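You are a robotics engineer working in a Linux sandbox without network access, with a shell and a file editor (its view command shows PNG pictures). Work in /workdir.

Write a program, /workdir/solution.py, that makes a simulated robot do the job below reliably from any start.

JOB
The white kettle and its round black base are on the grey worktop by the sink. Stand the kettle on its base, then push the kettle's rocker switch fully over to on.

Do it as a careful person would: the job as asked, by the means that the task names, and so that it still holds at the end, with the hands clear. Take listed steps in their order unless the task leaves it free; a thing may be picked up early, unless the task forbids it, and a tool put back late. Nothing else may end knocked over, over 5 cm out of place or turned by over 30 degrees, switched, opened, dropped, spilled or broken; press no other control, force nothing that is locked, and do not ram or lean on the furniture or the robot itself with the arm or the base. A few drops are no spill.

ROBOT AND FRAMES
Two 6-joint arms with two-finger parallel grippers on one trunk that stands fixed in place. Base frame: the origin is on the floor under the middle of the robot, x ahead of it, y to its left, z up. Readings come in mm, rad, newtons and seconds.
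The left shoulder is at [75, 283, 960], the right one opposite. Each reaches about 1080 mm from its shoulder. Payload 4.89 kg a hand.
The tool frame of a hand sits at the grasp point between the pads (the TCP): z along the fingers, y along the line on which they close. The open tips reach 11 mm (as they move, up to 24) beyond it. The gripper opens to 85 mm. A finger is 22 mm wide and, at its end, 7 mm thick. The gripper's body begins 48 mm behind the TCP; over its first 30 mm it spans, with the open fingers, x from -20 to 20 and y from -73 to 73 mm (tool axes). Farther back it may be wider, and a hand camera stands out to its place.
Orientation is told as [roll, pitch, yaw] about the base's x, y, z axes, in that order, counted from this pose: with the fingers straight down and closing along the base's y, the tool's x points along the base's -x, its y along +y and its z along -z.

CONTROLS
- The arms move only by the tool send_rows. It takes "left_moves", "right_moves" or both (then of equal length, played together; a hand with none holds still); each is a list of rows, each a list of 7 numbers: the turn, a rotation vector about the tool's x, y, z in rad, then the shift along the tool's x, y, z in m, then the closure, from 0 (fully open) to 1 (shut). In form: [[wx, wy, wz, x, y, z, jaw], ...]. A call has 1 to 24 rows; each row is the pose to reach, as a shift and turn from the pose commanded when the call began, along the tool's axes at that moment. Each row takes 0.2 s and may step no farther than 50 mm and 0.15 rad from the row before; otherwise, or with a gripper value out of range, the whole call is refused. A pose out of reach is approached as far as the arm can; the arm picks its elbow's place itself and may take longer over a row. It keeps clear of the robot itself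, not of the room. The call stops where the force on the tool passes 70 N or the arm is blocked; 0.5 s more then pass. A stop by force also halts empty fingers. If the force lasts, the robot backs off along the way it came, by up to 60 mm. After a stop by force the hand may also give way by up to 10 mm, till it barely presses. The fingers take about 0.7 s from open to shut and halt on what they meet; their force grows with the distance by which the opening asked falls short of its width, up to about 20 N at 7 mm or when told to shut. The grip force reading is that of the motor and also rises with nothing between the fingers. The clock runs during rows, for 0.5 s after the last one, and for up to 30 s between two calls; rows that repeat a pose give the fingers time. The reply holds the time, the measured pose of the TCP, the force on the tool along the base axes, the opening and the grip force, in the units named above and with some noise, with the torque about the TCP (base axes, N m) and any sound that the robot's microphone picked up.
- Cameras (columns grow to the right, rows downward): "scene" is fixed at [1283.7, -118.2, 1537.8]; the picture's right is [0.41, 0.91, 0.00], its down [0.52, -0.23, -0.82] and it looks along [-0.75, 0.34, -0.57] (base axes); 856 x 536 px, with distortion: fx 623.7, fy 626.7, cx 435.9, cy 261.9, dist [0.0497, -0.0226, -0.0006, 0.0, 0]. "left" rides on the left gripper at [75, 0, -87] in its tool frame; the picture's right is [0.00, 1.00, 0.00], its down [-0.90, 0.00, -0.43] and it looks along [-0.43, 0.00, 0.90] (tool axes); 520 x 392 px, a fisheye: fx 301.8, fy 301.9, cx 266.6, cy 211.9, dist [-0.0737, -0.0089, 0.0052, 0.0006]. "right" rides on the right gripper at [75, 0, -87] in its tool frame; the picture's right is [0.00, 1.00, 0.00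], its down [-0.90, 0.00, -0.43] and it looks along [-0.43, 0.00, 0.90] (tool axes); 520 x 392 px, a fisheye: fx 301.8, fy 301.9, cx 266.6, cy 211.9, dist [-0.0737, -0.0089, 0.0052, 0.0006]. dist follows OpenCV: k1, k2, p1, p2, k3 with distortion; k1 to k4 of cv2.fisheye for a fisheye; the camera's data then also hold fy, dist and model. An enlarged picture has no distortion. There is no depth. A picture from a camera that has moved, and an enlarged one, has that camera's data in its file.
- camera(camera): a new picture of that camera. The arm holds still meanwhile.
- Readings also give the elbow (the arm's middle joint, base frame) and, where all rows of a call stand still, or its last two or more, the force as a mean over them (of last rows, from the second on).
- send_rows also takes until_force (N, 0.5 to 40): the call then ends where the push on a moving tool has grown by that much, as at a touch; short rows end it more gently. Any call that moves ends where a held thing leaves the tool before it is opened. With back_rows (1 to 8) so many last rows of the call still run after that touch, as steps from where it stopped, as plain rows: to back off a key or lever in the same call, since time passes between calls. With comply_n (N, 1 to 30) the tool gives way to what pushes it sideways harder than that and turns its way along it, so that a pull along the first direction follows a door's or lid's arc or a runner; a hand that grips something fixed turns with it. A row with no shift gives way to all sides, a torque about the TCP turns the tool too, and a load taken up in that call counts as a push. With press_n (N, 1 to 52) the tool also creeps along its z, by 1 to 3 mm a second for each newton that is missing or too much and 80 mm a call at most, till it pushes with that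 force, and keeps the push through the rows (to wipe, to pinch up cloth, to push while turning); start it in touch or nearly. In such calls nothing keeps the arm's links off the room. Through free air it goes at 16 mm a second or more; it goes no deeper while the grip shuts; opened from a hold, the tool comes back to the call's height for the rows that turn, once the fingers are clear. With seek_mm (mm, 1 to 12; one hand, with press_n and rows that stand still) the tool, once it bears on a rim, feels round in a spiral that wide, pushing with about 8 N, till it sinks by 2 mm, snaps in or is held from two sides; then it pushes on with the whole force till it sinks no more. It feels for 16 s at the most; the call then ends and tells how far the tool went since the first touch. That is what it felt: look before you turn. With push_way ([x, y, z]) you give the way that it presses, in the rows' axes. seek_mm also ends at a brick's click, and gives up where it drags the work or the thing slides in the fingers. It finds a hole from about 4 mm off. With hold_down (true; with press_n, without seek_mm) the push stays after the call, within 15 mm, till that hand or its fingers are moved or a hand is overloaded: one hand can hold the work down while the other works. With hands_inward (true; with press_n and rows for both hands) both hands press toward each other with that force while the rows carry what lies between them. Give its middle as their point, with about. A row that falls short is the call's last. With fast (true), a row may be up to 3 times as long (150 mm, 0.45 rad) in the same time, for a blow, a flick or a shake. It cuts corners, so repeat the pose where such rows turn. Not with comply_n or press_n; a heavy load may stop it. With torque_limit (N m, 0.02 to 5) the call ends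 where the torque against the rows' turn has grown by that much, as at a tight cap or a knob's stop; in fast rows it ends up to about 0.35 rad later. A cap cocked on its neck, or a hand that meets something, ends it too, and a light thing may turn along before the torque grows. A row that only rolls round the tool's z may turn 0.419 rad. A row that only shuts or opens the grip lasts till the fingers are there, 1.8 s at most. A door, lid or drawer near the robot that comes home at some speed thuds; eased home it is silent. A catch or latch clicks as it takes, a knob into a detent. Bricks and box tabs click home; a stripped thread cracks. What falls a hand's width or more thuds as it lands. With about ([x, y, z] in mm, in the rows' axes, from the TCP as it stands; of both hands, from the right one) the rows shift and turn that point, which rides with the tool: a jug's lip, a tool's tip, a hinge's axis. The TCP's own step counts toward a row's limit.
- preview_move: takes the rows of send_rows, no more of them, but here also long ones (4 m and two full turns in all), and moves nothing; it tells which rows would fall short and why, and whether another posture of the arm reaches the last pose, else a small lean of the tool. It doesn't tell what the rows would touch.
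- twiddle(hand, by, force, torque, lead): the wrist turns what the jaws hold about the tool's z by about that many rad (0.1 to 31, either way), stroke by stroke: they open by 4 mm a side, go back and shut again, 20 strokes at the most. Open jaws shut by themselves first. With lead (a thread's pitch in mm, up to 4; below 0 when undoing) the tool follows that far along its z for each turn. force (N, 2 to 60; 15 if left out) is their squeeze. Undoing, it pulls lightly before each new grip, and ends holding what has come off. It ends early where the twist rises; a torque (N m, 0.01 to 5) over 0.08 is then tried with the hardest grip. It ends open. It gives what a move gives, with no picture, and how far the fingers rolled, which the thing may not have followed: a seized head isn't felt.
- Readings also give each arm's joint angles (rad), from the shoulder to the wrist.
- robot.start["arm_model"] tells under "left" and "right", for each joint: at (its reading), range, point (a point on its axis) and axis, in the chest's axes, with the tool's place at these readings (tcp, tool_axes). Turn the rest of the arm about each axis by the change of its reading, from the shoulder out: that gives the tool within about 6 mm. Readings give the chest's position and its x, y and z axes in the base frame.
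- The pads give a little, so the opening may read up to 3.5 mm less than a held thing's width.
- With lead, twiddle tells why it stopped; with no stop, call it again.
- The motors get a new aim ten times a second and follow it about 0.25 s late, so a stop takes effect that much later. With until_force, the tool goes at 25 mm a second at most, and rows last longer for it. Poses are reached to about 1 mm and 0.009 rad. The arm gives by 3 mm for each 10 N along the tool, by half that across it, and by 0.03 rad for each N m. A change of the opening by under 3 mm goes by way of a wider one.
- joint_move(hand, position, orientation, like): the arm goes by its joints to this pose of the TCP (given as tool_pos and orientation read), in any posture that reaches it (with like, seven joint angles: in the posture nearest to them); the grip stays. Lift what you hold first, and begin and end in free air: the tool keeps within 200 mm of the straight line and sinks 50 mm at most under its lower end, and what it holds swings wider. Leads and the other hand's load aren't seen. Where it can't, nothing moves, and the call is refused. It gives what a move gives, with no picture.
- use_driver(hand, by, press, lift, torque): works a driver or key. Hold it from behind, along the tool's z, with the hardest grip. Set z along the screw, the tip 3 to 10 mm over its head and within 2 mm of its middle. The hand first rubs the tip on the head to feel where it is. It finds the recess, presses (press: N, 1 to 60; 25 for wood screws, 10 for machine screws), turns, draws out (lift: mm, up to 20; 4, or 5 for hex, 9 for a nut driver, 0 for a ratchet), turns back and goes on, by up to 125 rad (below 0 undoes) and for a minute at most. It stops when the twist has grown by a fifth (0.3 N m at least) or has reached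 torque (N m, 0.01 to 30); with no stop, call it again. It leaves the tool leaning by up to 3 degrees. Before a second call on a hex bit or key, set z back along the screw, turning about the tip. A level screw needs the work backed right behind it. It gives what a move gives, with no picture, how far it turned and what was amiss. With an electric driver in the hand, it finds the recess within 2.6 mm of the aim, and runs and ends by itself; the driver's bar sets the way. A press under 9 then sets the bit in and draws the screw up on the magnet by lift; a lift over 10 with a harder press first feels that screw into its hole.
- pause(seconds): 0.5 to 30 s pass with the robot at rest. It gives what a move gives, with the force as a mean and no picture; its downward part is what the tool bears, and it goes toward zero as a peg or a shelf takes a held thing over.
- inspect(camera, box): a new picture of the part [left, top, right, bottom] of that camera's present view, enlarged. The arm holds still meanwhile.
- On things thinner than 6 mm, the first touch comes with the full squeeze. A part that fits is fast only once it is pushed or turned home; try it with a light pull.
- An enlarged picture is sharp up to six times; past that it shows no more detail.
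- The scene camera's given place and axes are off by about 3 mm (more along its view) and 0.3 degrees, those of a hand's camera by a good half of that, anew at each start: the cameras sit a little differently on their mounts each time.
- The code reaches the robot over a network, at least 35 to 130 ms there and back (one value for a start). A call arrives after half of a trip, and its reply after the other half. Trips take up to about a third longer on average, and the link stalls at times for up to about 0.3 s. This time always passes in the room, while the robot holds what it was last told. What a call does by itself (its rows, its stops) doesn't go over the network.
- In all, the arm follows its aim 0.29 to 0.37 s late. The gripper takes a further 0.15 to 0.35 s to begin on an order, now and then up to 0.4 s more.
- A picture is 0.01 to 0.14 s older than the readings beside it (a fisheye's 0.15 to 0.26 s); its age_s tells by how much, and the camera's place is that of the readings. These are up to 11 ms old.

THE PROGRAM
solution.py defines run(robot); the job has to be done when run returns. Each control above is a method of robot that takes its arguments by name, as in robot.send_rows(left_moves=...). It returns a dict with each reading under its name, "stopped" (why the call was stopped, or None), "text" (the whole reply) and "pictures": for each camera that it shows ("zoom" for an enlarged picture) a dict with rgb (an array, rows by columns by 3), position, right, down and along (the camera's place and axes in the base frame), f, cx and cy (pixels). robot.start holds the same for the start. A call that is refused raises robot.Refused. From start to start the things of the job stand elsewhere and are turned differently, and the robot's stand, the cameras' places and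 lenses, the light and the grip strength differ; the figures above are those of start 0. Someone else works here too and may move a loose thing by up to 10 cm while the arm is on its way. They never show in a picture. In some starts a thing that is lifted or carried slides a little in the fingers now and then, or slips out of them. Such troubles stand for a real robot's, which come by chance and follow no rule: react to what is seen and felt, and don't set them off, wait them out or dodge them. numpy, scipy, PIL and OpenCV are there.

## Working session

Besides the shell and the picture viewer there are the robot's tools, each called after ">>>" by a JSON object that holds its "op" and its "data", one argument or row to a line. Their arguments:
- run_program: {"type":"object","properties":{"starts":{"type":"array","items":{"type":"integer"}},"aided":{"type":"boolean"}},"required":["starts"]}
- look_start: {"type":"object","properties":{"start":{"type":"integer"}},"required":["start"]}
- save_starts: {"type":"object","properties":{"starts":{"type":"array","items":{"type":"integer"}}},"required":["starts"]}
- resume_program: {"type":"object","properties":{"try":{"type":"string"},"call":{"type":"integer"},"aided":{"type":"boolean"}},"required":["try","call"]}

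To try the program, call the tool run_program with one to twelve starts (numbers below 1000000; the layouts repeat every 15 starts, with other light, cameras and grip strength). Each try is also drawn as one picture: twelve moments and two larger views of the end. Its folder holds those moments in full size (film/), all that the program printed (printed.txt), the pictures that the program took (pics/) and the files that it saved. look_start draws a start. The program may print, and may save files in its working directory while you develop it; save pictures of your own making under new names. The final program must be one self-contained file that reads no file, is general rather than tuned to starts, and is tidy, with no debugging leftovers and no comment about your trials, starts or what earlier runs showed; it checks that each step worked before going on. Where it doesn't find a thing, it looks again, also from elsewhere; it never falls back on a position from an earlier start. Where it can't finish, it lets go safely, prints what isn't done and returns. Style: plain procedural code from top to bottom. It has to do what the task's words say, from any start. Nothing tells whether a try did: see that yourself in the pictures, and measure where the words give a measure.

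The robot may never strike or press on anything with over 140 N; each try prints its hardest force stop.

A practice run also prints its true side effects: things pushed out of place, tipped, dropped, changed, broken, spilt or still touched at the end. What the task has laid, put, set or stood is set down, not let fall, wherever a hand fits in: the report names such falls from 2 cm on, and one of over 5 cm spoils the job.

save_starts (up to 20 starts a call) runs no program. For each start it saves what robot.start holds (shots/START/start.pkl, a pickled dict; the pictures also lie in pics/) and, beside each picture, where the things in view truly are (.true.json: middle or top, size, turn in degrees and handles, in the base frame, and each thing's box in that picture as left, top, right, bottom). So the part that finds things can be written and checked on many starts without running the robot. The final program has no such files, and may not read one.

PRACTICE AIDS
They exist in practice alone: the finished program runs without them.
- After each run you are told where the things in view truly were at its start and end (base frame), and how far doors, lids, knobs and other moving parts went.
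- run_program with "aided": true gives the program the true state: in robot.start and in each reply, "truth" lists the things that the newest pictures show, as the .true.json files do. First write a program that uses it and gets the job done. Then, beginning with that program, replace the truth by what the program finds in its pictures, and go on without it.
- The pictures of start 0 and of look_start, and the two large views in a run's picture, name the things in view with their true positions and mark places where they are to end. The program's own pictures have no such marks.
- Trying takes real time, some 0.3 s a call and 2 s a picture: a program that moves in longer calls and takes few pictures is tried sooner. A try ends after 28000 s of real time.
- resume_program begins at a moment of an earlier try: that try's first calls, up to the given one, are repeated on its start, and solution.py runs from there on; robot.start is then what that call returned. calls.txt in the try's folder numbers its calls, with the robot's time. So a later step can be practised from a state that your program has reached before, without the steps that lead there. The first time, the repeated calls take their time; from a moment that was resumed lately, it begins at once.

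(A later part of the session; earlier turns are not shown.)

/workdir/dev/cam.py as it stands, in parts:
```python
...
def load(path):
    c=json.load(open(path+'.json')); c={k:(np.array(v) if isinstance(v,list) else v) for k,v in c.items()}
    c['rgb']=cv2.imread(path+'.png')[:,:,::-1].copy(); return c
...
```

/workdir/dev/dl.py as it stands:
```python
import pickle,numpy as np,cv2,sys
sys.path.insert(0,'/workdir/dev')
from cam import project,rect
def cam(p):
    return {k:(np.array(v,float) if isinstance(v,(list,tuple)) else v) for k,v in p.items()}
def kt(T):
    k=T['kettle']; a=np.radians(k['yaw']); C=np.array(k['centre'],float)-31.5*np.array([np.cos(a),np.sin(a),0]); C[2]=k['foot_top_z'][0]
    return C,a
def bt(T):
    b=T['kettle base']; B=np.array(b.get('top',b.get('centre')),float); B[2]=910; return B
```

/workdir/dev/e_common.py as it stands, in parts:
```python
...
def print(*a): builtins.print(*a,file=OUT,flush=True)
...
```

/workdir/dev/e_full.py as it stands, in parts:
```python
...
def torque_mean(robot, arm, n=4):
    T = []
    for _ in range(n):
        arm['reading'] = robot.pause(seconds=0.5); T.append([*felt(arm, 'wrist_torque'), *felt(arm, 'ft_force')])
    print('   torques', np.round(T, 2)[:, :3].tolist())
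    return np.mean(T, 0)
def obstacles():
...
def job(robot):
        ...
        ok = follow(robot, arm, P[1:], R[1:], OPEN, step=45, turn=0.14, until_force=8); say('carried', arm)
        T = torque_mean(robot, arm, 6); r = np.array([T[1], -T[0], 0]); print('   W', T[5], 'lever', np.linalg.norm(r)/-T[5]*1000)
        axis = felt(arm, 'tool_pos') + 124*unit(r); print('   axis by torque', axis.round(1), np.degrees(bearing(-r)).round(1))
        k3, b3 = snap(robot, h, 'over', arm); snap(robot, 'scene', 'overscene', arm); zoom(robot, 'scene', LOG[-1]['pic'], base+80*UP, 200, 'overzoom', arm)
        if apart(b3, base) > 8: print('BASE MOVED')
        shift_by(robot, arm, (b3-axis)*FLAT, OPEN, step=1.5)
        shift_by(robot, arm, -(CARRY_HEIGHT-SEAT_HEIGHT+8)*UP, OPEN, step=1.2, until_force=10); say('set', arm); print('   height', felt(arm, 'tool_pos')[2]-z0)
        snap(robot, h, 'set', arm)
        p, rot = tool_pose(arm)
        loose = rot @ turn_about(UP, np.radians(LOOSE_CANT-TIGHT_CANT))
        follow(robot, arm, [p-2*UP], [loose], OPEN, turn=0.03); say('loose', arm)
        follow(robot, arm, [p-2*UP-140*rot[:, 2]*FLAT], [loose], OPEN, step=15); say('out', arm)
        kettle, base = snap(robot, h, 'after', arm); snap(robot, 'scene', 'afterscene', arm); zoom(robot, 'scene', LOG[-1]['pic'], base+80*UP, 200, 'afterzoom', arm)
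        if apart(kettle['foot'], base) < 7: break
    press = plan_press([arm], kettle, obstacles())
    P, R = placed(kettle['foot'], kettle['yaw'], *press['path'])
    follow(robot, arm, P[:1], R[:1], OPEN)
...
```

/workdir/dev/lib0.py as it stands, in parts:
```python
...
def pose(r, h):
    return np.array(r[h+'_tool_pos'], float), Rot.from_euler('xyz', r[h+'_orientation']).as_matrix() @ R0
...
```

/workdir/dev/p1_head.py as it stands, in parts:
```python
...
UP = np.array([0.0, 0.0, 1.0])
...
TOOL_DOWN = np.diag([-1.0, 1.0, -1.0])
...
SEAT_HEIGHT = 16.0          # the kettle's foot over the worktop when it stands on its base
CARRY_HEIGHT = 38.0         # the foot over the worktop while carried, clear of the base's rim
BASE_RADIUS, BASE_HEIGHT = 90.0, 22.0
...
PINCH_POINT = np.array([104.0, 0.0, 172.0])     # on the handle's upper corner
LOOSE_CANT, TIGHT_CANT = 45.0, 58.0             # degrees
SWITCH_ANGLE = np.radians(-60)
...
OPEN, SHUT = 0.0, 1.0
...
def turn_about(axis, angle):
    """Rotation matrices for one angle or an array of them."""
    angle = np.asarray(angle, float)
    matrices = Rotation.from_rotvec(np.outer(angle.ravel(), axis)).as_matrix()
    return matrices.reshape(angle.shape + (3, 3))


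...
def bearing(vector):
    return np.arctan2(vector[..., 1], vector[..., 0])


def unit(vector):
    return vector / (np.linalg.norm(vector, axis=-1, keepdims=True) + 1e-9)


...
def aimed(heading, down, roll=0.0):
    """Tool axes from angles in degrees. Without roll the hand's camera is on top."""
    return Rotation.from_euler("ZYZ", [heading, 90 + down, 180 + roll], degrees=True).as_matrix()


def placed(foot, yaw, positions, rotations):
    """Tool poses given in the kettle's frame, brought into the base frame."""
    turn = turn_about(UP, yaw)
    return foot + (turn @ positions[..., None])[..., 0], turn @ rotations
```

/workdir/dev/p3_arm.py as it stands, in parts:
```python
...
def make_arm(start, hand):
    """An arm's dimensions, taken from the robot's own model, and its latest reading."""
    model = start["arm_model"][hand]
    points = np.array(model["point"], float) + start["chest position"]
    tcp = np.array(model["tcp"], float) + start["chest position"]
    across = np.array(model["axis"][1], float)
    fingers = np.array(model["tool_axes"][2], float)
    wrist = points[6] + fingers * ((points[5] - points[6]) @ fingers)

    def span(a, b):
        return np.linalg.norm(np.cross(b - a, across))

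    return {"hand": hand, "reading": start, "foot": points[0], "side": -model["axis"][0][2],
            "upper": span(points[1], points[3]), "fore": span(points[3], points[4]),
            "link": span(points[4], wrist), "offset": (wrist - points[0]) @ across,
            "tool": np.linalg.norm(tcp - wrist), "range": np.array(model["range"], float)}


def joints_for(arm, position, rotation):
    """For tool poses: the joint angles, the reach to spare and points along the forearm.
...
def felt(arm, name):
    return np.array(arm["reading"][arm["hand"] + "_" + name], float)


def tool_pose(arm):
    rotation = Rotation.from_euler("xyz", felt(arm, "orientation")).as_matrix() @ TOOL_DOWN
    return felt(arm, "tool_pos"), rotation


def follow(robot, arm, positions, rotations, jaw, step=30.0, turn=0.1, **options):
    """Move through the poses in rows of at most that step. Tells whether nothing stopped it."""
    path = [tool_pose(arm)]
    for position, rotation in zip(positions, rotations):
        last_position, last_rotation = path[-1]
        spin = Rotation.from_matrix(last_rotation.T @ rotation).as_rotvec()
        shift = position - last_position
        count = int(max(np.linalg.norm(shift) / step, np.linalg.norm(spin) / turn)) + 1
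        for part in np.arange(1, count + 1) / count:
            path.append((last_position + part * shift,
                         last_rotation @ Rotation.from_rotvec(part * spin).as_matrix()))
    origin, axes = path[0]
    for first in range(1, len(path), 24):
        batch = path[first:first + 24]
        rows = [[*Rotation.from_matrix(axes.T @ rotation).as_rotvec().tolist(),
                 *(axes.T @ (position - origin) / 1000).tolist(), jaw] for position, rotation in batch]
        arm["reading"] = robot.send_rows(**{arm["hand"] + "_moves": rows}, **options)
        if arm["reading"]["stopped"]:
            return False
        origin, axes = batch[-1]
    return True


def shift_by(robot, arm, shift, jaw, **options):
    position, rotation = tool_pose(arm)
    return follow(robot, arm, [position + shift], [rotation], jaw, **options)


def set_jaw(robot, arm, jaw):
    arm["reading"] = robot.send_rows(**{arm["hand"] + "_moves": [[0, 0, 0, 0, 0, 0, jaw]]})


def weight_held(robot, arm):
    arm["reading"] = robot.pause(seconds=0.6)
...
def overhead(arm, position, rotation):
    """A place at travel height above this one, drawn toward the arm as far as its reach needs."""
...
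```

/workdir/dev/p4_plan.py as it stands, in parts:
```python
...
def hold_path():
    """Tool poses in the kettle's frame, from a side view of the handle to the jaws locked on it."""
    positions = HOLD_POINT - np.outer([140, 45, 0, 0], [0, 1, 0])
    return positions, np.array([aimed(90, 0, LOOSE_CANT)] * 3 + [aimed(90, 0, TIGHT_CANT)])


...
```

```bash
cd /workdir; python3 - <<'E'
s=open('/workdir/dev/p3_arm.py').read()
a=s.index('def follow('); b=s.index('def set_jaw(')
s=s[:a]+'''def follow(robot, arm, positions, rotations, jaw, step=30.0, turn=0.1, **options):
    """Move through the poses in rows of at most that step. Tells whether the tool got to the last.

    Rows count from the pose last commanded, from which a loaded hand sags, so that pose is kept.
    """
    path = [arm["aim"]]
    for position, rotation in zip(positions, rotations):
        last_position, last_rotation = path[-1]
        spin = Rotation.from_matrix(last_rotation.T @ rotation).as_rotvec()
        shift = position - last_position
        count = int(max(np.linalg.norm(shift) / step, np.linalg.norm(spin) / turn)) + 1
        for part in np.arange(1, count + 1) / count:
            path.append((last_position + part * shift,
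                         last_rotation @ Rotation.from_rotvec(part * spin).as_matrix()))
    for first in range(1, len(path), 24):
        origin, axes = arm["aim"]
        batch = path[first:first + 24]
        rows = [[*Rotation.from_matrix(axes.T @ rotation).as_rotvec().tolist(),
                 *(axes.T @ (position - origin) / 1000).tolist(), jaw] for position, rotation in batch]
        arm["reading"] = robot.send_rows(**{arm["hand"] + "_moves": rows}, **options)
        arm["aim"], reached = batch[-1], felt(arm, "tool_pos")
        if arm["reading"]["stopped"] or np.linalg.norm(reached - batch[-1][0]) > 12:
            arm["aim"] = reached, min(batch, key=lambda pose: np.linalg.norm(pose[0] - reached))[1]
            return False
    return True


def shift_by(robot, arm, shift, jaw, **options):
    position, rotation = arm["aim"]
    return follow(robot, arm, [position + shift], [rotation], jaw, **options)


'''+s[b:]
s=s.replace('''    return {"hand": hand, "reading": start, "foot"''','''    arm = {"hand": hand, "reading": start, "foot"''').replace('''            "upper": span''','''           "upper": span''').replace('''            "link": span''','''           "link": span''').replace('''            "tool": np.linalg.norm(tcp - wrist), "range": np.array(model["range"], float)}
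''','''           "tool": np.linalg.norm(tcp - wrist), "range": np.array(model["range"], float)}
    arm["aim"] = tool_pose(arm)
    return arm
''')
s=s.replace('''    position, rotation = tool_pose(arm)
    if position[2] < WORKTOP''','''    position, rotation = arm["aim"]
    if position[2] < WORKTOP''')
s=s.replace('''    if arm["reading"]["stopped"]:
        return False
    follow(robot, arm, [position], [rotation], OPEN)
    return np.linalg.norm(felt(arm, "tool_pos") - position) < 10
''','''    if arm["reading"]["stopped"]:
        arm["aim"] = tool_pose(arm)
        return False
    arm["aim"] = above, rotation
    return follow(robot, arm, [position], [rotation], OPEN)
''')
open('/workdir/dev/p3_arm.py','w').write(s)
s=open('/workdir/dev/p1_head.py').read()
s=s.replace("45.0, 58.0 ","45.0, 59.0 ").replace("CARRY_HEIGHT = 38.0","CARRY_HEIGHT = 41.0")
open('/workdir/dev/p1_head.py','w').write(s)
s=open('/workdir/dev/e_full.py').read()
s=s.replace("p, rot = tool_pose(arm)","p, rot = arm['aim']").replace("    print('   torques', np.round(T, 2)[:, :3].tolist())\n","")
open('/workdir/dev/e_full.py','w').write(s)
E
cat dev/p1_head.py dev/p3_arm.py dev/p4_plan.py dev/e_common.py dev/e_full.py > solution.py
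```

```text
(no output)
```

>>> {"op": "run_program", "data": {
  "starts": [16,17,18,19,20,23,24,25,26,27,28,29],
  "aided": true
}}

```text
start 16: the program ran to its end; ended at 125 s after 70 calls; force stops 0; side effects: none; picture: runs/018_start16/film.png
truly, at the start (base frame, mm): kettle middle [632.0, 317.0, 1008.0], turned 153.0 degrees; kettle base top [1033.0, 243.0, 927.0], turned 0.0 degrees; kettle switch middle [655.0, 414.0, 932.0], turned to -0.0 degrees (shut 0.0, open 14.0); dish soap pump middle [655.0, 533.0, 1101.0], slid to -0.0 (shut 0.0, open 12.0); kettle lid middle [657.0, 304.0, 1109.0], turned to -0.0 degrees (shut 0.0, open 82.0); dish soap bottle middle [663.0, 536.0, 996.0], turned -20.0 degrees; spray bottle trigger middle [908.0, 571.0, 1135.0], turned to -0.0 degrees (shut 0.0, open 20.0); sponge middle [778.0, 636.0, 926.0]
truly, at the end (base frame, mm): kettle middle [1026.0, 212.0, 1024.0], turned -98.0 degrees; kettle switch middle [929.0, 202.0, 939.0], turned to 14.0 degrees (shut 0.0, open 14.0); kettle lid middle [1031.0, 240.0, 1125.0], turned to -0.0 degrees (shut 0.0, open 82.0); dish soap pump middle [655.0, 533.0, 1101.0], slid to -0.0 (shut 0.0, open 12.0); spray bottle trigger middle [908.0, 571.0, 1135.0], turned to -0.0 degrees (shut 0.0, open 20.0); kettle base cord middle [1064.0, 343.0, 977.0]; kettle base middle [1033.0, 243.0, 921.0], turned 90.0 degrees; spray bottle middle [918.0, 536.0, 1045.0], turned -75.0 degrees; dish soap bottle middle [663.0, 536.0, 996.0], turned -20.0 degrees
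truly, parts that move: kettle switch turns from 0 (shut) to 14 (open) degrees: -0 at the start, -0 to 14 on the way, 14 at the end; dish soap pump slides from 0 (shut) to 12 (open) mm: -0 at the start, -0 to -0 on the way, -0 at the end; kettle lid turns from 0 (shut) to 82 (open) degrees: -0 at the start, -0 to -0 on the way, -0 at the end; spray bottle trigger turns from 0 (shut) to 20 (open) degrees: -0 at the start, -0 to -0 on the way, -0 at the end

start 17: the program ran to its end; ended at 119 s after 71 calls; force stops 0; side effects: none; picture: runs/018_start17/film.png
truly, at the start (base frame, mm): kettle middle [708.0, 175.0, 1008.0], turned 119.0 degrees; kettle base top [940.0, 259.0, 927.0], turned -135.0 degrees; kettle switch middle [780.0, 243.0, 932.0], turned to -0.0 degrees (shut 0.0, open 14.0); dish soap pump middle [655.0, 533.0, 1101.0], slid to -0.0 (shut 0.0, open 12.0); dish soap bottle middle [663.0, 536.0, 996.0], turned -20.0 degrees; kettle lid middle [721.0, 151.0, 1109.0], turned to -0.0 degrees (shut 0.0, open 82.0); sponge middle [778.0, 636.0, 926.0]; spray bottle middle [918.0, 536.0, 1045.0], turned -75.0 degrees
truly, at the end (base frame, mm): kettle middle [933.0, 227.0, 1024.0], turned -101.0 degrees; kettle switch middle [835.0, 223.0, 939.0], turned to 14.0 degrees (shut 0.0, open 14.0); kettle lid middle [939.0, 255.0, 1125.0], turned to -0.0 degrees (shut 0.0, open 82.0); dish soap pump middle [655.0, 533.0, 1101.0], slid to -0.0 (shut 0.0, open 12.0); kettle base middle [940.0, 259.0, 921.0], turned -45.0 degrees; spray bottle trigger middle [908.0, 571.0, 1135.0], turned to -0.0 degrees (shut 0.0, open 20.0); dish soap bottle middle [663.0, 536.0, 996.0], turned -20.0 degrees
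truly, parts that move: kettle switch turns from 0 (shut) to 14 (open) degrees: -0 at the start, -0 to 14 on the way, 14 at the end; dish soap pump slides from 0 (shut) to 12 (open) mm: -0 at the start, -0 to -0 on the way, -0 at the end; kettle lid turns from 0 (shut) to 82 (open) degrees: -0 at the start, -0 to -0 on the way, -0 at the end; spray bottle trigger turns from 0 (shut) to 20 (open) degrees: -0 at the start, -0 to -0 on the way, -0 at the end

start 18: the program ran to its end; ended at 116 s after 69 calls; force stops 0; side effects: none; picture: runs/018_start18/film.png
truly, at the start (base frame, mm): kettle middle [629.0, 315.0, 1008.0], turned 136.0 degrees; kettle base top [917.0, 264.0, 927.0], turned 139.0 degrees; kettle switch middle [678.0, 402.0, 932.0], turned to -0.0 degrees (shut 0.0, open 14.0); kettle lid middle [648.0, 296.0, 1109.0], turned to -0.0 degrees (shut 0.0, open 82.0); dish soap pump middle [655.0, 533.0, 1101.0], slid to -0.0 (shut 0.0, open 12.0); dish soap bottle middle [663.0, 536.0, 996.0], turned -20.0 degrees
truly, at the end (base frame, mm): kettle middle [907.0, 233.0, 1024.0], turned -105.0 degrees; kettle switch middle [809.0, 235.0, 939.0], turned to 14.0 degrees (shut 0.0, open 14.0); kettle lid middle [915.0, 260.0, 1125.0], turned to -0.0 degrees (shut 0.0, open 82.0); dish soap pump middle [655.0, 533.0, 1101.0], slid to -0.0 (shut 0.0, open 12.0); kettle base middle [917.0, 264.0, 921.0], turned -131.0 degrees; spray bottle trigger middle [908.0, 572.0, 1135.0], turned to -0.0 degrees (shut 0.0, open 20.0); dish soap bottle middle [663.0, 536.0, 996.0], turned -20.0 degrees
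truly, parts that move: kettle switch turns from 0 (shut) to 14 (open) degrees: -0 at the start, -0 to 14 on the way, 14 at the end; kettle lid turns from 0 (shut) to 82 (open) degrees: -0 at the start, -0 to -0 on the way, -0 at the end; dish soap pump slides from 0 (shut) to 12 (open) mm: -0 at the start, -0 to -0 on the way, -0 at the end; spray bottle trigger turns from 0 (shut) to 20 (open) degrees: -0 at the start, -0 to -0 on the way, -0 at the end

start 19: the program ran to its end; ended at 163 s after 109 calls; force stops 2, the hardest at 92 N; side effects: none; picture: runs/018_start19/film.png
truly, at the start (base frame, mm): kettle middle [761.0, 206.0, 1008.0], turned -62.0 degrees; kettle base top [940.0, 330.0, 927.0], turned -135.0 degrees; kettle switch middle [687.0, 139.0, 932.0], turned to -0.0 degrees (shut 0.0, open 14.0); dish soap pump middle [655.0, 604.0, 1101.0], slid to -0.0 (shut 0.0, open 12.0); dish soap bottle middle [663.0, 607.0, 996.0], turned -20.0 degrees; kettle lid middle [748.0, 231.0, 1109.0], turned to -0.0 degrees (shut 0.0, open 82.0); spray bottle trigger middle [908.0, 642.0, 1135.0], turned to -0.0 degrees (shut 0.0, open 20.0); sponge middle [778.0, 707.0, 926.0]; spray bottle middle [918.0, 607.0, 1045.0], turned -75.0 degrees
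truly, at the end (base frame, mm): kettle middle [958.0, 324.0, 1024.0], turned -98.0 degrees; kettle switch middle [860.0, 314.0, 939.0], turned to 14.0 degrees (shut 0.0, open 14.0); kettle lid middle [963.0, 351.0, 1125.0], turned to -0.0 degrees (shut 0.0, open 82.0); dish soap pump middle [655.0, 604.0, 1101.0], slid to -0.0 (shut 0.0, open 12.0); spray bottle trigger middle [908.0, 642.0, 1135.0], turned to -0.0 degrees (shut 0.0, open 20.0); kettle base middle [965.0, 355.0, 921.0], turned -48.0 degrees; dish soap bottle middle [663.0, 607.0, 996.0], turned -20.0 degrees; spray bottle middle [918.0, 607.0, 1045.0], turned -75.0 degrees
truly, parts that move: kettle switch turns from 0 (shut) to 14 (open) degrees: -0 at the start, -0 to 14 on the way, 14 at the end; dish soap pump slides from 0 (shut) to 12 (open) mm: -0 at the start, -0 to -0 on the way, -0 at the end; kettle lid turns from 0 (shut) to 82 (open) degrees: -0 at the start, -0 to -0 on the way, -0 at the end; spray bottle trigger turns from 0 (shut) to 20 (open) degrees: -0 at the start, -0 to -0 on the way, -0 at the end

start 20: the program ran to its end; ended at 119 s after 70 calls; force stops 0; side effects: none; picture: runs/018_start20/film.png
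truly, at the start (base frame, mm): kettle middle [701.0, 247.0, 1008.0], turned 45.0 degrees; kettle base top [945.0, 289.0, 927.0], turned 136.0 degrees; kettle switch middle [786.0, 195.0, 932.0], turned to -0.0 degrees (shut 0.0, open 14.0); kettle lid middle [681.0, 228.0, 1109.0], turned to -0.0 degrees (shut 0.0, open 82.0); dish soap pump middle [620.0, 568.0, 1101.0], slid to -0.0 (shut 0.0, open 12.0); dish soap bottle middle [628.0, 571.0, 996.0], turned -20.0 degrees
truly, at the end (base frame, mm): kettle middle [939.0, 257.0, 1024.0], turned -95.0 degrees; kettle switch middle [842.0, 243.0, 939.0], turned to 14.0 degrees (shut 0.0, open 14.0); kettle lid middle [942.0, 285.0, 1125.0], turned to -0.0 degrees (shut 0.0, open 82.0); dish soap pump middle [620.0, 568.0, 1101.0], slid to -0.0 (shut 0.0, open 12.0); kettle base middle [945.0, 289.0, 921.0], turned -134.0 degrees; spray bottle trigger middle [873.0, 607.0, 1135.0], turned to -0.0 degrees (shut 0.0, open 20.0)
truly, parts that move: kettle switch turns from 0 (shut) to 14 (open) degrees: -0 at the start, -0 to 14 on the way, 14 at the end; kettle lid turns from 0 (shut) to 82 (open) degrees: -0 at the start, -0 to -0 on the way, -0 at the end; dish soap pump slides from 0 (shut) to 12 (open) mm: -0 at the start, -0 to -0 on the way, -0 at the end; spray bottle trigger turns from 0 (shut) to 20 (open) degrees: -0 at the start, -0 to -0 on the way, -0 at the end

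start 23: the program ran to its end; ended at 115 s after 69 calls; force stops 0; side effects: none; picture: runs/018_start23/film.png
truly, at the start (base frame, mm): kettle middle [771.0, 318.0, 1008.0], turned -134.0 degrees; kettle base top [989.0, 139.0, 927.0], turned -152.0 degrees; kettle switch middle [686.0, 369.0, 932.0], turned to -0.0 degrees (shut 0.0, open 14.0); dish soap pump middle [690.0, 498.0, 1101.0], slid to -0.0 (shut 0.0, open 12.0); kettle lid middle [791.0, 338.0, 1109.0], turned to -0.0 degrees (shut 0.0, open 82.0); dish soap bottle middle [699.0, 501.0, 996.0], turned -20.0 degrees
truly, at the end (base frame, mm): kettle middle [974.0, 111.0, 1024.0], turned -115.0 degrees; kettle switch middle [878.0, 130.0, 939.0], turned to 14.0 degrees (shut 0.0, open 14.0); kettle lid middle [987.0, 136.0, 1125.0], turned to -0.0 degrees (shut 0.0, open 82.0); dish soap pump middle [690.0, 498.0, 1101.0], slid to -0.0 (shut 0.0, open 12.0); kettle base middle [989.0, 139.0, 921.0], turned -62.0 degrees
truly, parts that move: kettle switch turns from 0 (shut) to 14 (open) degrees: -0 at the start, -0 to 14 on the way, 14 at the end; dish soap pump slides from 0 (shut) to 12 (open) mm: -0 at the start, -0 to -0 on the way, -0 at the end; kettle lid turns from 0 (shut) to 82 (open) degrees: -0 at the start, -0 to -0 on the way, -0 at the end; spray bottle trigger turns from 0 (shut) to 20 (open) degrees: -0 at the start, -0 to -0 on the way, -0 at the end

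start 24: the program ran to its end; ended at 113 s after 69 calls; force stops 0; side effects: none; picture: runs/018_start24/film.png
truly, at the start (base frame, mm): kettle middle [726.0, -258.0, 1008.0], turned -155.0 degrees; kettle base top [792.0, -545.0, 927.0], turned -125.0 degrees; kettle switch middle [663.0, -181.0, 932.0], turned to -0.0 degrees (shut 0.0, open 14.0); dish soap pump middle [840.0, -86.0, 1101.0], slid to -0.0 (shut 0.0, open 12.0); kettle lid middle [751.0, -247.0, 1109.0], turned to -0.0 degrees (shut 0.0, open 82.0); dish soap bottle middle [848.0, -90.0, 996.0], turned -65.0 degrees
truly, at the end (base frame, mm): kettle middle [774.0, -569.0, 1024.0], turned -126.0 degrees; kettle base top [792.0, -545.0, 927.0], turned -125.0 degrees; kettle switch middle [683.0, -532.0, 939.0], turned to 14.0 degrees (shut 0.0, open 14.0); kettle lid middle [791.0, -547.0, 1125.0], turned to -0.0 degrees (shut 0.0, open 82.0); kettle base middle [792.0, -545.0, 921.0], turned -35.0 degrees
truly, parts that move: kettle switch turns from 0 (shut) to 14 (open) degrees: -0 at the start, -0 to 14 on the way, 14 at the end; dish soap pump slides from 0 (shut) to 12 (open) mm: -0 at the start, -0 to -0 on the way, -0 at the end; kettle lid turns from 0 (shut) to 82 (open) degrees: -0 at the start, -0 to -0 on the way, -0 at the end; spray bottle trigger turns from 0 (shut) to 20 (open) degrees: -0 at the start, -0 to -0 on the way, -0 at the end

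start 25: the program ran to its end; ended at 118 s after 70 calls; force stops 0; side effects: none; picture: runs/018_start25/film.png
truly, at the start (base frame, mm): kettle middle [696.0, 327.0, 1008.0], turned 133.0 degrees; kettle base top [940.0, 259.0, 927.0], turned -135.0 degrees; kettle switch middle [751.0, 410.0, 932.0], turned to -0.0 degrees (shut 0.0, open 14.0); dish soap pump middle [655.0, 533.0, 1101.0], slid to -0.0 (shut 0.0, open 12.0); kettle lid middle [714.0, 306.0, 1109.0], turned to -0.0 degrees (shut 0.0, open 82.0); dish soap bottle middle [663.0, 536.0, 996.0], turned -20.0 degrees
truly, at the end (base frame, mm): kettle middle [935.0, 228.0, 1024.0], turned -97.0 degrees; kettle switch middle [837.0, 217.0, 939.0], turned to 14.0 degrees (shut 0.0, open 14.0); kettle lid middle [939.0, 256.0, 1125.0], turned to -0.0 degrees (shut 0.0, open 82.0); dish soap pump middle [655.0, 533.0, 1101.0], slid to -0.0 (shut 0.0, open 12.0); kettle base middle [940.0, 259.0, 921.0], turned -45.0 degrees; dish soap bottle middle [663.0, 536.0, 996.0], turned -20.0 degrees; spray bottle trigger middle [908.0, 571.0, 1135.0], turned to -0.0 degrees (shut 0.0, open 20.0)
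truly, parts that move: kettle switch turns from 0 (shut) to 14 (open) degrees: -0 at the start, -0 to 14 on the way, 14 at the end; dish soap pump slides from 0 (shut) to 12 (open) mm: -0 at the start, -0 to -0 on the way, -0 at the end; kettle lid turns from 0 (shut) to 82 (open) degrees: -0 at the start, -0 to -0 on the way, -0 at the end; spray bottle trigger turns from 0 (shut) to 20 (open) degrees: -0 at the start, -0 to -0 on the way, -0 at the end

start 26: the program ran to its end; ended at 123 s after 69 calls; force stops 0; side effects: none; picture: runs/018_start26/film.png
truly, at the start (base frame, mm): kettle middle [632.0, 306.0, 1008.0], turned 145.0 degrees; kettle base top [940.0, 330.0, 927.0], turned -135.0 degrees; kettle switch middle [668.0, 399.0, 932.0], turned to -0.0 degrees (shut 0.0, open 14.0); kettle lid middle [655.0, 289.0, 1109.0], turned to -0.0 degrees (shut 0.0, open 82.0)
truly, at the end (base frame, mm): kettle middle [936.0, 298.0, 1024.0], turned -95.0 degrees; kettle switch middle [839.0, 284.0, 939.0], turned to 14.0 degrees (shut 0.0, open 14.0); kettle lid middle [940.0, 326.0, 1125.0], turned to -0.0 degrees (shut 0.0, open 82.0); dish soap pump middle [655.0, 604.0, 1101.0], slid to -0.0 (shut 0.0, open 12.0); kettle base middle [940.0, 330.0, 921.0], turned -45.0 degrees; spray bottle trigger middle [908.0, 642.0, 1135.0], turned to -0.0 degrees (shut 0.0, open 20.0)
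truly, parts that move: kettle switch turns from 0 (shut) to 14 (open) degrees: -0 at the start, -0 to 14 on the way, 14 at the end; kettle lid turns from 0 (shut) to 82 (open) degrees: -0 at the start, -0 to -0 on the way, -0 at the end; dish soap pump slides from 0 (shut) to 12 (open) mm: -0 at the start, -0 to -0 on the way, -0 at the end; spray bottle trigger turns from 0 (shut) to 20 (open) degrees: -0 at the start, -0 to -0 on the way, -0 at the end

start 27: the program ran to its end; ended at 120 s after 69 calls; force stops 0; side effects: none; picture: runs/018_start27/film.png
truly, at the start (base frame, mm): kettle middle [686.0, 252.0, 1008.0], turned -158.0 degrees; kettle base top [976.0, 223.0, 927.0], turned -135.0 degrees; kettle switch middle [628.0, 333.0, 932.0], turned to -0.0 degrees (shut 0.0, open 14.0); kettle lid middle [712.0, 262.0, 1109.0], turned to -0.0 degrees (shut 0.0, open 82.0); dish soap pump middle [690.0, 498.0, 1101.0], slid to -0.0 (shut 0.0, open 12.0); dish soap bottle middle [699.0, 501.0, 996.0], turned -20.0 degrees
truly, at the end (base frame, mm): kettle middle [973.0, 192.0, 1024.0], turned -99.0 degrees; kettle switch middle [875.0, 183.0, 939.0], turned to 14.0 degrees (shut 0.0, open 14.0); kettle lid middle [978.0, 219.0, 1125.0], turned to -0.0 degrees (shut 0.0, open 82.0); dish soap pump middle [690.0, 498.0, 1101.0], slid to -0.0 (shut 0.0, open 12.0); dish soap bottle middle [699.0, 501.0, 996.0], turned -20.0 degrees; kettle base middle [976.0, 223.0, 921.0], turned -45.0 degrees; spray bottle trigger middle [944.0, 536.0, 1135.0], turned to -0.0 degrees (shut 0.0, open 20.0)
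truly, parts that move: kettle switch turns from 0 (shut) to 14 (open) degrees: -0 at the start, -0 to 14 on the way, 14 at the end; kettle lid turns from 0 (shut) to 82 (open) degrees: -0 at the start, -0 to -0 on the way, -0 at the end; dish soap pump slides from 0 (shut) to 12 (open) mm: -0 at the start, -0 to -0 on the way, -0 at the end; spray bottle trigger turns from 0 (shut) to 20 (open) degrees: -0 at the start, -0 to -0 on the way, -0 at the end

start 28: the program ran to its end; ended at 117 s after 69 calls; force stops 0; side effects: none; picture: runs/018_start28/film.png
truly, at the start (base frame, mm): kettle middle [737.0, 97.0, 1008.0], turned -50.0 degrees; kettle base top [976.0, 223.0, 927.0], turned -135.0 degrees; kettle switch middle [678.0, 16.0, 932.0], turned to -0.0 degrees (shut 0.0, open 14.0); kettle lid middle [719.0, 119.0, 1109.0], turned to -0.0 degrees (shut 0.0, open 82.0); dish soap pump middle [690.0, 498.0, 1101.0], slid to -0.0 (shut 0.0, open 12.0)
truly, at the end (base frame, mm): kettle middle [972.0, 191.0, 1024.0], turned -99.0 degrees; kettle switch middle [874.0, 182.0, 939.0], turned to 14.0 degrees (shut 0.0, open 14.0); kettle lid middle [977.0, 219.0, 1125.0], turned to -0.0 degrees (shut 0.0, open 82.0); dish soap pump middle [690.0, 498.0, 1101.0], slid to -0.0 (shut 0.0, open 12.0); dish soap bottle middle [699.0, 501.0, 996.0], turned -20.0 degrees; kettle base middle [976.0, 224.0, 921.0], turned -45.0 degrees; spray bottle trigger middle [944.0, 536.0, 1135.0], turned to -0.0 degrees (shut 0.0, open 20.0)
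truly, parts that move: kettle switch turns from 0 (shut) to 14 (open) degrees: -0 at the start, -0 to 14 on the way, 14 at the end; kettle lid turns from 0 (shut) to 82 (open) degrees: -0 at the start, -0 to -0 on the way, -0 at the end; dish soap pump slides from 0 (shut) to 12 (open) mm: -0 at the start, -0 to -0 on the way, -0 at the end; spray bottle trigger turns from 0 (shut) to 20 (open) degrees: -0 at the start, -0 to -0 on the way, -0 at the end

start 29: the program ran to its end; ended at 108 s after 70 calls; force stops 0; side effects: none; picture: runs/018_start29/film.png
truly, at the start (base frame, mm): kettle middle [710.0, 393.0, 1008.0], turned -127.0 degrees; kettle base top [940.0, 330.0, 927.0], turned -135.0 degrees; kettle switch middle [618.0, 432.0, 932.0], turned to -0.0 degrees (shut 0.0, open 14.0); dish soap pump middle [655.0, 604.0, 1101.0], slid to -0.0 (shut 0.0, open 12.0); kettle lid middle [727.0, 415.0, 1109.0], turned to -0.0 degrees (shut 0.0, open 82.0); dish soap bottle middle [663.0, 607.0, 996.0], turned -20.0 degrees
truly, at the end (base frame, mm): kettle middle [935.0, 299.0, 1024.0], turned -98.0 degrees; kettle switch middle [837.0, 288.0, 939.0], turned to 14.0 degrees (shut 0.0, open 14.0); kettle lid middle [939.0, 326.0, 1125.0], turned to -0.0 degrees (shut 0.0, open 82.0); dish soap pump middle [655.0, 604.0, 1101.0], slid to -0.0 (shut 0.0, open 12.0); kettle base middle [940.0, 330.0, 921.0], turned -45.0 degrees; spray bottle trigger middle [908.0, 642.0, 1135.0], turned to -0.0 degrees (shut 0.0, open 20.0)
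truly, parts that move: kettle switch turns from 0 (shut) to 14 (open) degrees: -0 at the start, -0 to 14 on the way, 14 at the end; dish soap pump slides from 0 (shut) to 12 (open) mm: -0 at the start, -0 to -0 on the way, -0 at the end; kettle lid turns from 0 (shut) to 82 (open) degrees: -0 at the start, -0 to -0 on the way, -0 at the end; spray bottle trigger turns from 0 (shut) to 20 (open) degrees: -0 at the start, -0 to -0 on the way, -0 at the end
```

```bash
cd /workdir; cat runs/018_start19/notes.txt | cut -c1-260 | sed 's/ seen True//'; for s in 16 17 18 20 23 24 25 26 27 28 29; do echo == $s; grep -E "lifted:|over:|height|after:|MOVED|stopped|fail" runs/018_start$s/notes.txt | grep -v topafter | cut -c1-90| sed 's/ base .*//;s/kettle//' | tr '\n' ' '; echo; done
```

```text
  start: kettle [746. 234. 910.] -62.0 tilt 0 base [940. 330.]
  far: kettle [746. 234. 910.] -62.0 tilt 0 base [940. 330.]
  near: kettle [746. 234. 910.] -62.0 tilt 0 base [940. 330.]
plans -24.486029101916454 -34.51242761017068 -40.0
travel failed
  look: kettle [746. 234. 910.] -62.0 tilt 0 base [940. 330.]
  close: kettle [748. 234. 910.] -63.0 tilt 0 base [940. 330.]
insert stopped
canted [ 788.3  159.3 1092.3] F [1.3 0.3 0.1] T [ 0.03 -0.01  0.09] gap 85.3 0.1 stopped in row 10 (left hand): the force on the tool passed its limit at 76 N (the readings are from after the stop); the commanded pose is now the measured one
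lifted [ 806.8  129.6 1058.1] F [-3.9 -1.3  3.6] T [ 0.01  0.07 -0.02] gap 85.9 0.0 None
  lifted: kettle [755. 225. 910.] -50.0 tilt 0 base [940. 330.]
  liftedscene: kettle [755. 225. 910.] -50.0 tilt 0 base [940. 330.]
carried [ 822.6  138.1 1060.4] F [-0.4  0.5 -1. ] T [0.05 0.   0.02] gap 85.3 0.0 stopped in row 8 (left hand): the force on the tool changed by as much as was asked; the commanded pose now lies on the row's line, as far along as the tool got
   W -0.3500000000000001 lever 10.647942749998995
   axis by torque [ 767.5  249.  1058.9] -63.4
  over: kettle [766. 222. 910.] -39.0 tilt 0 base [940. 330.]
  overscene: kettle [766. 222. 910.] -39.0 tilt 0 base [940. 330.]
set [ 916.   186.6 1067.9] F [ 0.7 -0.2  0. ] T [0.   0.03 0.05] gap 85.3 0.0 stopped in row 10 (left hand): the force on the tool changed by as much as was asked; the commanded pose now lies on the row's line, as far along as the tool got
   height -24.399999999999864
  set: kettle [822. 267. 910.] -18.0 tilt 0 base [965. 355.]
loose [ 916.6  187.4 1067.5] F [ 0.6  0.1 -0.3] T [0.02 0.01 0.04] gap 85.3 0.1 None
out [ 789.8  132.3 1049. ] F [ 0.4 -0.3  0. ] T [ 0.02 -0.02  0.  ] gap 85.3 0.1 None
  after: kettle [820. 269. 910.] -20.0 tilt 0 base [965. 355.]
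  afterscene: kettle [820. 269. 910.] -20.0 tilt 0 base [965. 355.]
  near: kettle [820. 269. 910.] -20.0 tilt 0 base [965. 355.]
plans -inf -45.37875911954641 -70.0
  toplook: kettle [820. 269. 910.] -20.0 tilt 0 base [965. 355.]
pinch [ 919.2  233.5 1082.2] F [ 0.8 -1.7  0.6] T [ 0.08  0.01 -0.04] gap 23.5 26.3 None
swivelled [ 819.7  165.1 1081.9] F [-1.4  0.   1.5] T [0.21 0.18 0.2 ] gap 23.5 25.8 None
  topafter: kettle [817. 269. 910.] -89.0 tilt 0 base [965. 355.]
  near: kettle [817. 269. 910.] -89.0 tilt 0 base [965. 355.]
plans -4.725795246444787 -45.8402761115215 -20.0
  look: kettle [817. 269. 910.] -89.0 tilt 0 base [965. 355.]
  close: kettle [817. 269. 910.] -89.0 tilt 0 base [965. 355.]
canted [ 820.   145.1 1018.2] F [-0.9  0.6 -1.5] T [-0.81  0.    0.  ] gap 84.9 1.1 None
lifted [ 820.5  146.  1056.1] F [  0.8  -1.5 -13. ] T [-1.5  -0.02  0.  ] gap 85.7 1.1 None
  lifted: kettle [818. 269. 944.] -89.0 tilt 1 base [965. 355.]
  liftedscene: kettle [818. 269. 944.] -89.0 tilt 1 base [965. 355.]
carried [ 945.8  232.7 1057.5] F [  0.5  -1.  -14.1] T [-1.49  0.26  0.  ] gap 85.7 1.7 None
   W -13.716666666666667 lever 108.62724631028753
   axis by torque [ 966.1  355.  1057.5] -99.4
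  over: kettle [965. 355. 944.] -99.0 tilt 1 base [965. 355.]
  overscene: kettle [965. 355. 944.] -99.0 tilt 1 base [965. 355.]
set [ 945.   231.4 1032.5] F [ 0.  -2.5  7.1] T [-0.7   0.13 -0.03] gap 85.7 1.9 None
   height 14.299999999999955
  set: kettle [962. 354. 925.] -98.0 tilt 1 base [965. 355.]
loose [ 945.5  232.2 1024.8] F [-0.1  0.   0.8] T [-0.03  0.    0.02] gap 84.7 0.1 None
out [ 807.2  254.7 1025.6] F [0.  0.1 0.7] T [ 0.02 -0.01 -0.02] gap 84.7 0.0 None
  after: kettle [962. 355. 926.] -98.0 tilt 0 base [965. 355.]
  afterscene: kettle [962. 355. 926.] -98.0 tilt 0 base [965. 355.]
  switch: kettle [962. 355. 926.] -98.0 tilt 0 base [965. 355.]
press [ -1.   -0.8 -10.6] [-0.3 -1.3  1.6] True
  lamp: kettle [962. 355. 926.] -98.0 tilt 0 base [965. 355.]
== 16
  lifted:  [662. 302. 945.] -98.0 tilt 1   over:  [1034.  242.  946.] -98.0 tilt 1    height 13.599999999999909   after:  [1030.  243.  926.] -98.0 tilt 0 
== 17
  lifted:  [727. 147. 946.] -112.0 tilt 1   over:  [941. 259. 946.] -102.0 tilt 1    height 8.699999999999932   after:  [939. 258. 926.] -101.0 tilt 0 
== 18
  lifted:  [653. 289. 945.] -105.0 tilt 1   over:  [918. 263. 945.] -105.0 tilt 1    height 14.500000000000114   after:  [915. 263. 926.] -105.0 tilt 0 
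== 20
view travel failed None   lifted:  [681. 224. 946.] -106.0 tilt 1   over:  [945. 288. 946.] -96.0 tilt 1    height 8.699999999999932   after:  [942. 288. 926.] -95.0 tilt 0 
== 23
  lifted:  [795. 340. 945.] -96.0 tilt 1   over:  [990. 138. 944.] -116.0 tilt 1    height 8.5   after:  [987. 140. 926.] -115.0 tilt 0 
== 24
  lifted:  [ 756. -244.  946.] -96.0 tilt 1   over:  [ 792. -547.  945.] -126.0 tilt 1    height 11.500000000000114   after:  [ 793. -544.  926.] -126.0 tilt 0 
== 25
  lifted:  [719. 304. 946.] -98.0 tilt 1   over:  [939. 259. 945.] -98.0 tilt 1    height 10.599999999999909   after:  [939. 259. 926.] -97.0 tilt 0 
== 26
  lifted:  [660. 286. 945.] -106.0 tilt 1   over:  [940. 329. 946.] -96.0 tilt 1    height 8.300000000000068   after:  [939. 329. 926.] -95.0 tilt 0 
== 27
  lifted:  [717. 265. 945.] -99.0 tilt 1   over:  [976. 223. 944.] -99.0 tilt 1    height 11.699999999999932   after:  [978. 223. 926.] -99.0 tilt 0 
== 28
  lifted:  [713. 121. 946.] -109.0 tilt 1   over:  [976. 223. 944.] -99.0 tilt 1    height 15.100000000000136   after:  [977. 222. 926.] -99.0 tilt 0 
== 29
  lifted:  [730. 417. 946.] -88.0 tilt 1   over:  [941. 329. 945.] -98.0 tilt 1    height 8.200000000000045   after:  [939. 330. 926.] -98.0 tilt 0 
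```

View /workdir/runs/018_start19/film.png

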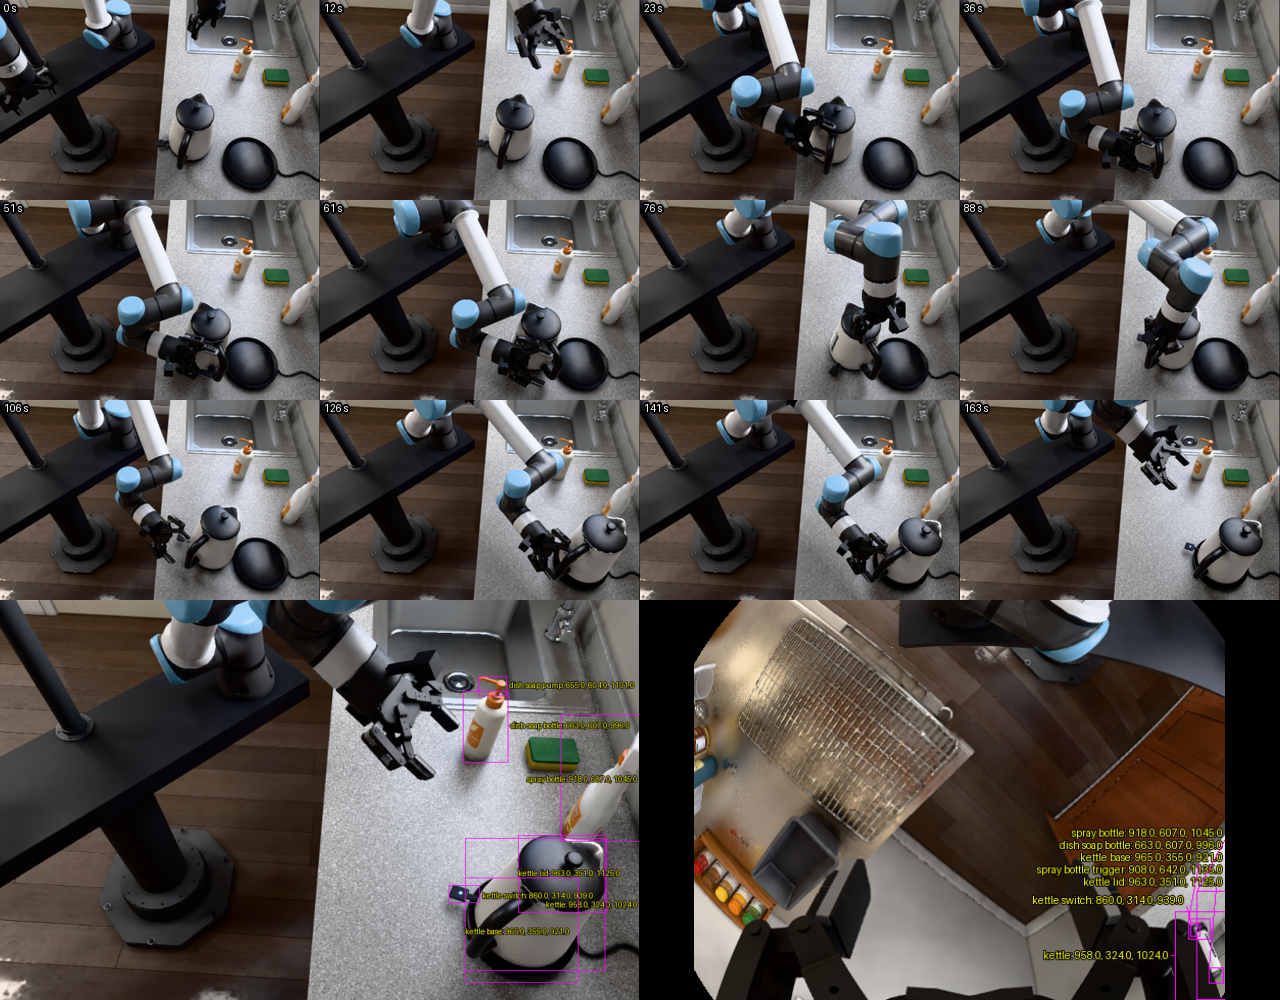

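```bash
cd /workdir; sed -n 1,22p runs/018_start19/calls.txt | cut -c1-200 | tr '\n' ';'; echo; python3 - <<'E'
import pickle,numpy as np
for f in ('p1_head','p3_arm','p4_plan'): exec(open(f'/workdir/dev/{f}.py').read())
import sys; sys.path.insert(0,'dev')
from dl import kt
st=pickle.load(open('shots/19/start.pkl','rb')); arm=make_arm(st,'left')
L=pickle.load(open('runs/018_start19/log.pkl','rb'))
for l in L[3:7]:
    r=l['reading']; print(l['tag'],r['left_tool_pos'],r['left_orientation'],r['left_joint angles'],r['stopped'])
C,a=kt(L[0]['truth']); P,R=placed(C,a,*hold_path()); print(P[0], joints_for(arm,P,R)[0].round(2)); ab=overhead(arm,P[0],R[0]); print(ab,joints_for(arm,ab,R[0])[0].round(2), Rotation.from_matrix(R[0]@TOOL_DOWN).as_euler('xyz'))
L=pickle.load(open('runs/018_start20/log.pkl','rb'))
for l in L[3:8]:
    r=l['reading']; print(l['tag'],r['left_tool_pos'],r['left_orientation'],r['left_joint angles'],r['stopped'])
E
sed -n 1,22p runs/018_start20/calls.txt | cut -c1-200 | tr '\n' ';'
```

```text
1 0.1 s camera;2 0.2 s inspect;3 0.2 s inspect;4 1.5 s send_rows;5 3.5 s joint_move;6 4.3 s send_rows;7 5.8 s send_rows;8 9.7 s joint_move;9 10.6 s send_rows;10 10.6 s camera;11 12.4 s joint_move;12 13.2 s send_rows;13 13.3 s camera;14 13.9 s camera;15 17.1 s send_rows;16 18.1 s pause;17 19.2 s pause;18 19.2 s camera;19 20.7 s send_rows;20 23.2 s send_rows;21 26.5 s send_rows;22 27.6 s pause;
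far [475.7, 307.4, 1270.4] [0.002, 0.873, 2.878] [-0.314, -0.229, 0.0, 1.482, -1.105, -1.136, -0.398] None
near [741.0, 350.2, 1270.2] [0.0, 0.873, 3.037] [-0.171, 0.459, 0.0, 0.689, -1.138, -1.361, -0.178] None
look [741.0, 350.2, 1270.2] [0.0, 0.873, 3.037] [-0.171, 0.459, 0.0, 0.689, -1.138, -1.361, -0.178] None
close [760.9, 189.6, 1136.6] [-1.113, 0.981, 2.328] [0.344, 0.496, 0.0, 1.183, -0.213, -2.258, -0.332] None
[ 680.81345656   58.60132887 1019.        ] [[ 0.65  0.66 -0.    1.38  0.47 -2.71 -0.79]
 [ 0.51  0.72 -0.    1.27  0.42 -2.57 -0.79]
 [ 0.46  0.76 -0.    1.19  0.39 -2.52 -0.79]
 [ 0.46  0.76 -0.    1.19  0.39 -2.52 -1.03]]
[ 680.81345656   58.60132887 1270.        ] [ 0.65  0.55 -0.    0.9  -0.12 -2.71 -0.79] [-1.57079633  0.78539816  2.05948852]
far [460.8, 319.2, 1270.5] [0.0, 0.0, 0.0] [-0.084, -0.183, 0.0, 1.403, 1.22, 1.571, -0.084] None
near [747.2, 318.4, 1269.7] [0.0, 0.873, 2.995] [-0.119, 0.496, 0.0, 0.635, -1.157, -1.368, -0.173] None
toplook [763.6, 309.8, 1171.5] [-0.003, -0.175, -2.358] [-0.073, 0.644, 0.0, 0.606, 1.114, 1.461, -2.438] None
topafter [648.6, 108.9, 1170.6] [0.0, -0.173, 1.305] [0.347, 0.426, 0.0, 0.983, 1.395, 1.744, 1.653] None
near [747.2, 318.3, 1270.0] [0.002, 0.871, 2.995] [-0.12, 0.499, 0.0, 0.63, -1.161, -1.367, -0.173] None
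1 0.1 s camera;2 0.2 s inspect;3 0.3 s inspect;4 1.7 s send_rows;5 3.6 s joint_move;6 4.6 s send_rows;7 5.5 s send_rows;8 5.7 s camera;9 9.9 s joint_move;10 10.9 s send_rows;11 10.9 s camera;12 15.7 s joint_move;13 17.2 s send_rows;14 17.3 s camera;15 21.7 s send_rows;16 23.4 s send_rows;17 29.0 s send_rows;18 35.5 s send_rows;19 38.1 s send_rows;20 39.7 s send_rows;21 39.8 s camera;22 41.4 s send_rows;
```

```bash
cd /workdir; cat > dev/fk.py <<'E'
import pickle,numpy as np
for f in ('p1_head','p3_arm','p4_plan'): exec(open(f'/workdir/dev/{f}.py').read())
def fk(st,h,q):
    m=st['arm_model'][h]; p=np.array(m['tcp'],float); A=np.array(m['tool_axes'],float).T
    for j in range(6,-1,-1):
        ax=np.array(m['axis'][j],float)
        if not ax.any(): continue
        R=turn_about(unit(ax),q[j]-m['at'][j]); o=np.array(m['point'][j],float); p=o+R@(p-o); A=R@A
    return p+st['chest position'],A
def line(st,h,a,b):
    P=np.array([fk(st,h,np.array(a)+(np.array(b)-a)*t)[0] for t in np.linspace(0,1,21)])
    d=unit(P[-1]-P[0]); off=np.linalg.norm(np.cross(P-P[0],d),axis=1)
    return 'sink',round(min(P[0,2],P[-1,2])-P[:,2].min()),'off',round(off.max())
E
python3 - <<'E'
exec(open('/workdir/dev/fk.py').read())
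import sys; sys.path.insert(0,'dev')
from dl import kt
st=pickle.load(open('shots/19/start.pkl','rb'))
print(line(st,'left',[-0.171,0.459,0,0.689,-1.138,-1.361,-0.178],[0.65,0.55,0,0.9,-0.12,-2.71,-0.79]))
for s in (16,17,18,19,20,23,25,26):
    st=pickle.load(open(f'shots/{s}/start.pkl','rb')); arm=make_arm(st,'left')
    L=pickle.load(open(f'runs/018_start{s}/log.pkl','rb')); C,a=kt(L[0]['truth']); hd=bearing(C-arm['foot'])
    p=C-280*np.array([np.cos(hd),np.sin(hd),0])+360*UP; q=joints_for(arm,p,aimed(np.degrees(hd),40))[0]
    p0,r0=tool_pose(arm); p0[2]=max(p0[2],1270)
    print(s,q.round(2),line(st,'left',joints_for(arm,p0,r0)[0],q))
E
```

```text
('sink', 8, 'off', 69)
16 [-0.97 -0.53  0.    1.73 -1.5  -0.79 -0.98] ('sink', 12, 'off', 168)
17 [-0.17 -0.21  0.    1.47 -1.1  -1.15 -0.38] ('sink', 9, 'off', 157)
18 [-1.07 -0.58  0.    1.78 -1.62 -0.75 -1.14] ('sink', 0, 'off', 184)
19 [-0.31 -0.23  0.    1.48 -1.1  -1.14 -0.4 ] ('sink', 8, 'off', 173)
20 [-0.51 -0.4   0.    1.61 -1.25 -0.98 -0.6 ] ('sink', 11, 'off', 206)
23 [-0.41 -0.16  0.    1.43 -1.07 -1.18 -0.35] ('sink', 0, 'off', 246)
25 [-0.55 -0.34  0.    1.57 -1.18 -1.04 -0.52] ('sink', 0, 'off', 211)
26 [-0.93 -0.53  0.    1.73 -1.49 -0.8  -0.96] ('sink', 1, 'off', 210)
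```

```bash
cd /workdir; cat > dev/e_ref.py <<'E'
def run(robot):
    st = robot.start
    print(list(st.keys()))
    def jm(p, R, like=None):
        kw = dict(like=like) if like is not None else {}
        try:
            r = robot.joint_move(hand='left', position=list(map(float,p)), orientation=Rotation.from_matrix(R @ TOOL_DOWN).as_euler('xyz').tolist(), **kw)
            print('ok', r['left_tool_pos'], r['left_joint angles'], r['stopped']); return True
        except robot.Refused as e: print('REFUSED', e); return False
    R = turn_about(UP, np.radians(-62)) @ aimed(90, 0, 45)
    p = [680.8, 58.6, 1270.]
    like = [0.65, 0.55, 0, 0.9, -0.12, -2.71, -0.79]
    jm(p, R, like) or jm(p, R)
E
cat dev/p1_head.py dev/p3_arm.py dev/e_ref.py > solution.py
```

```text
(no output)
```

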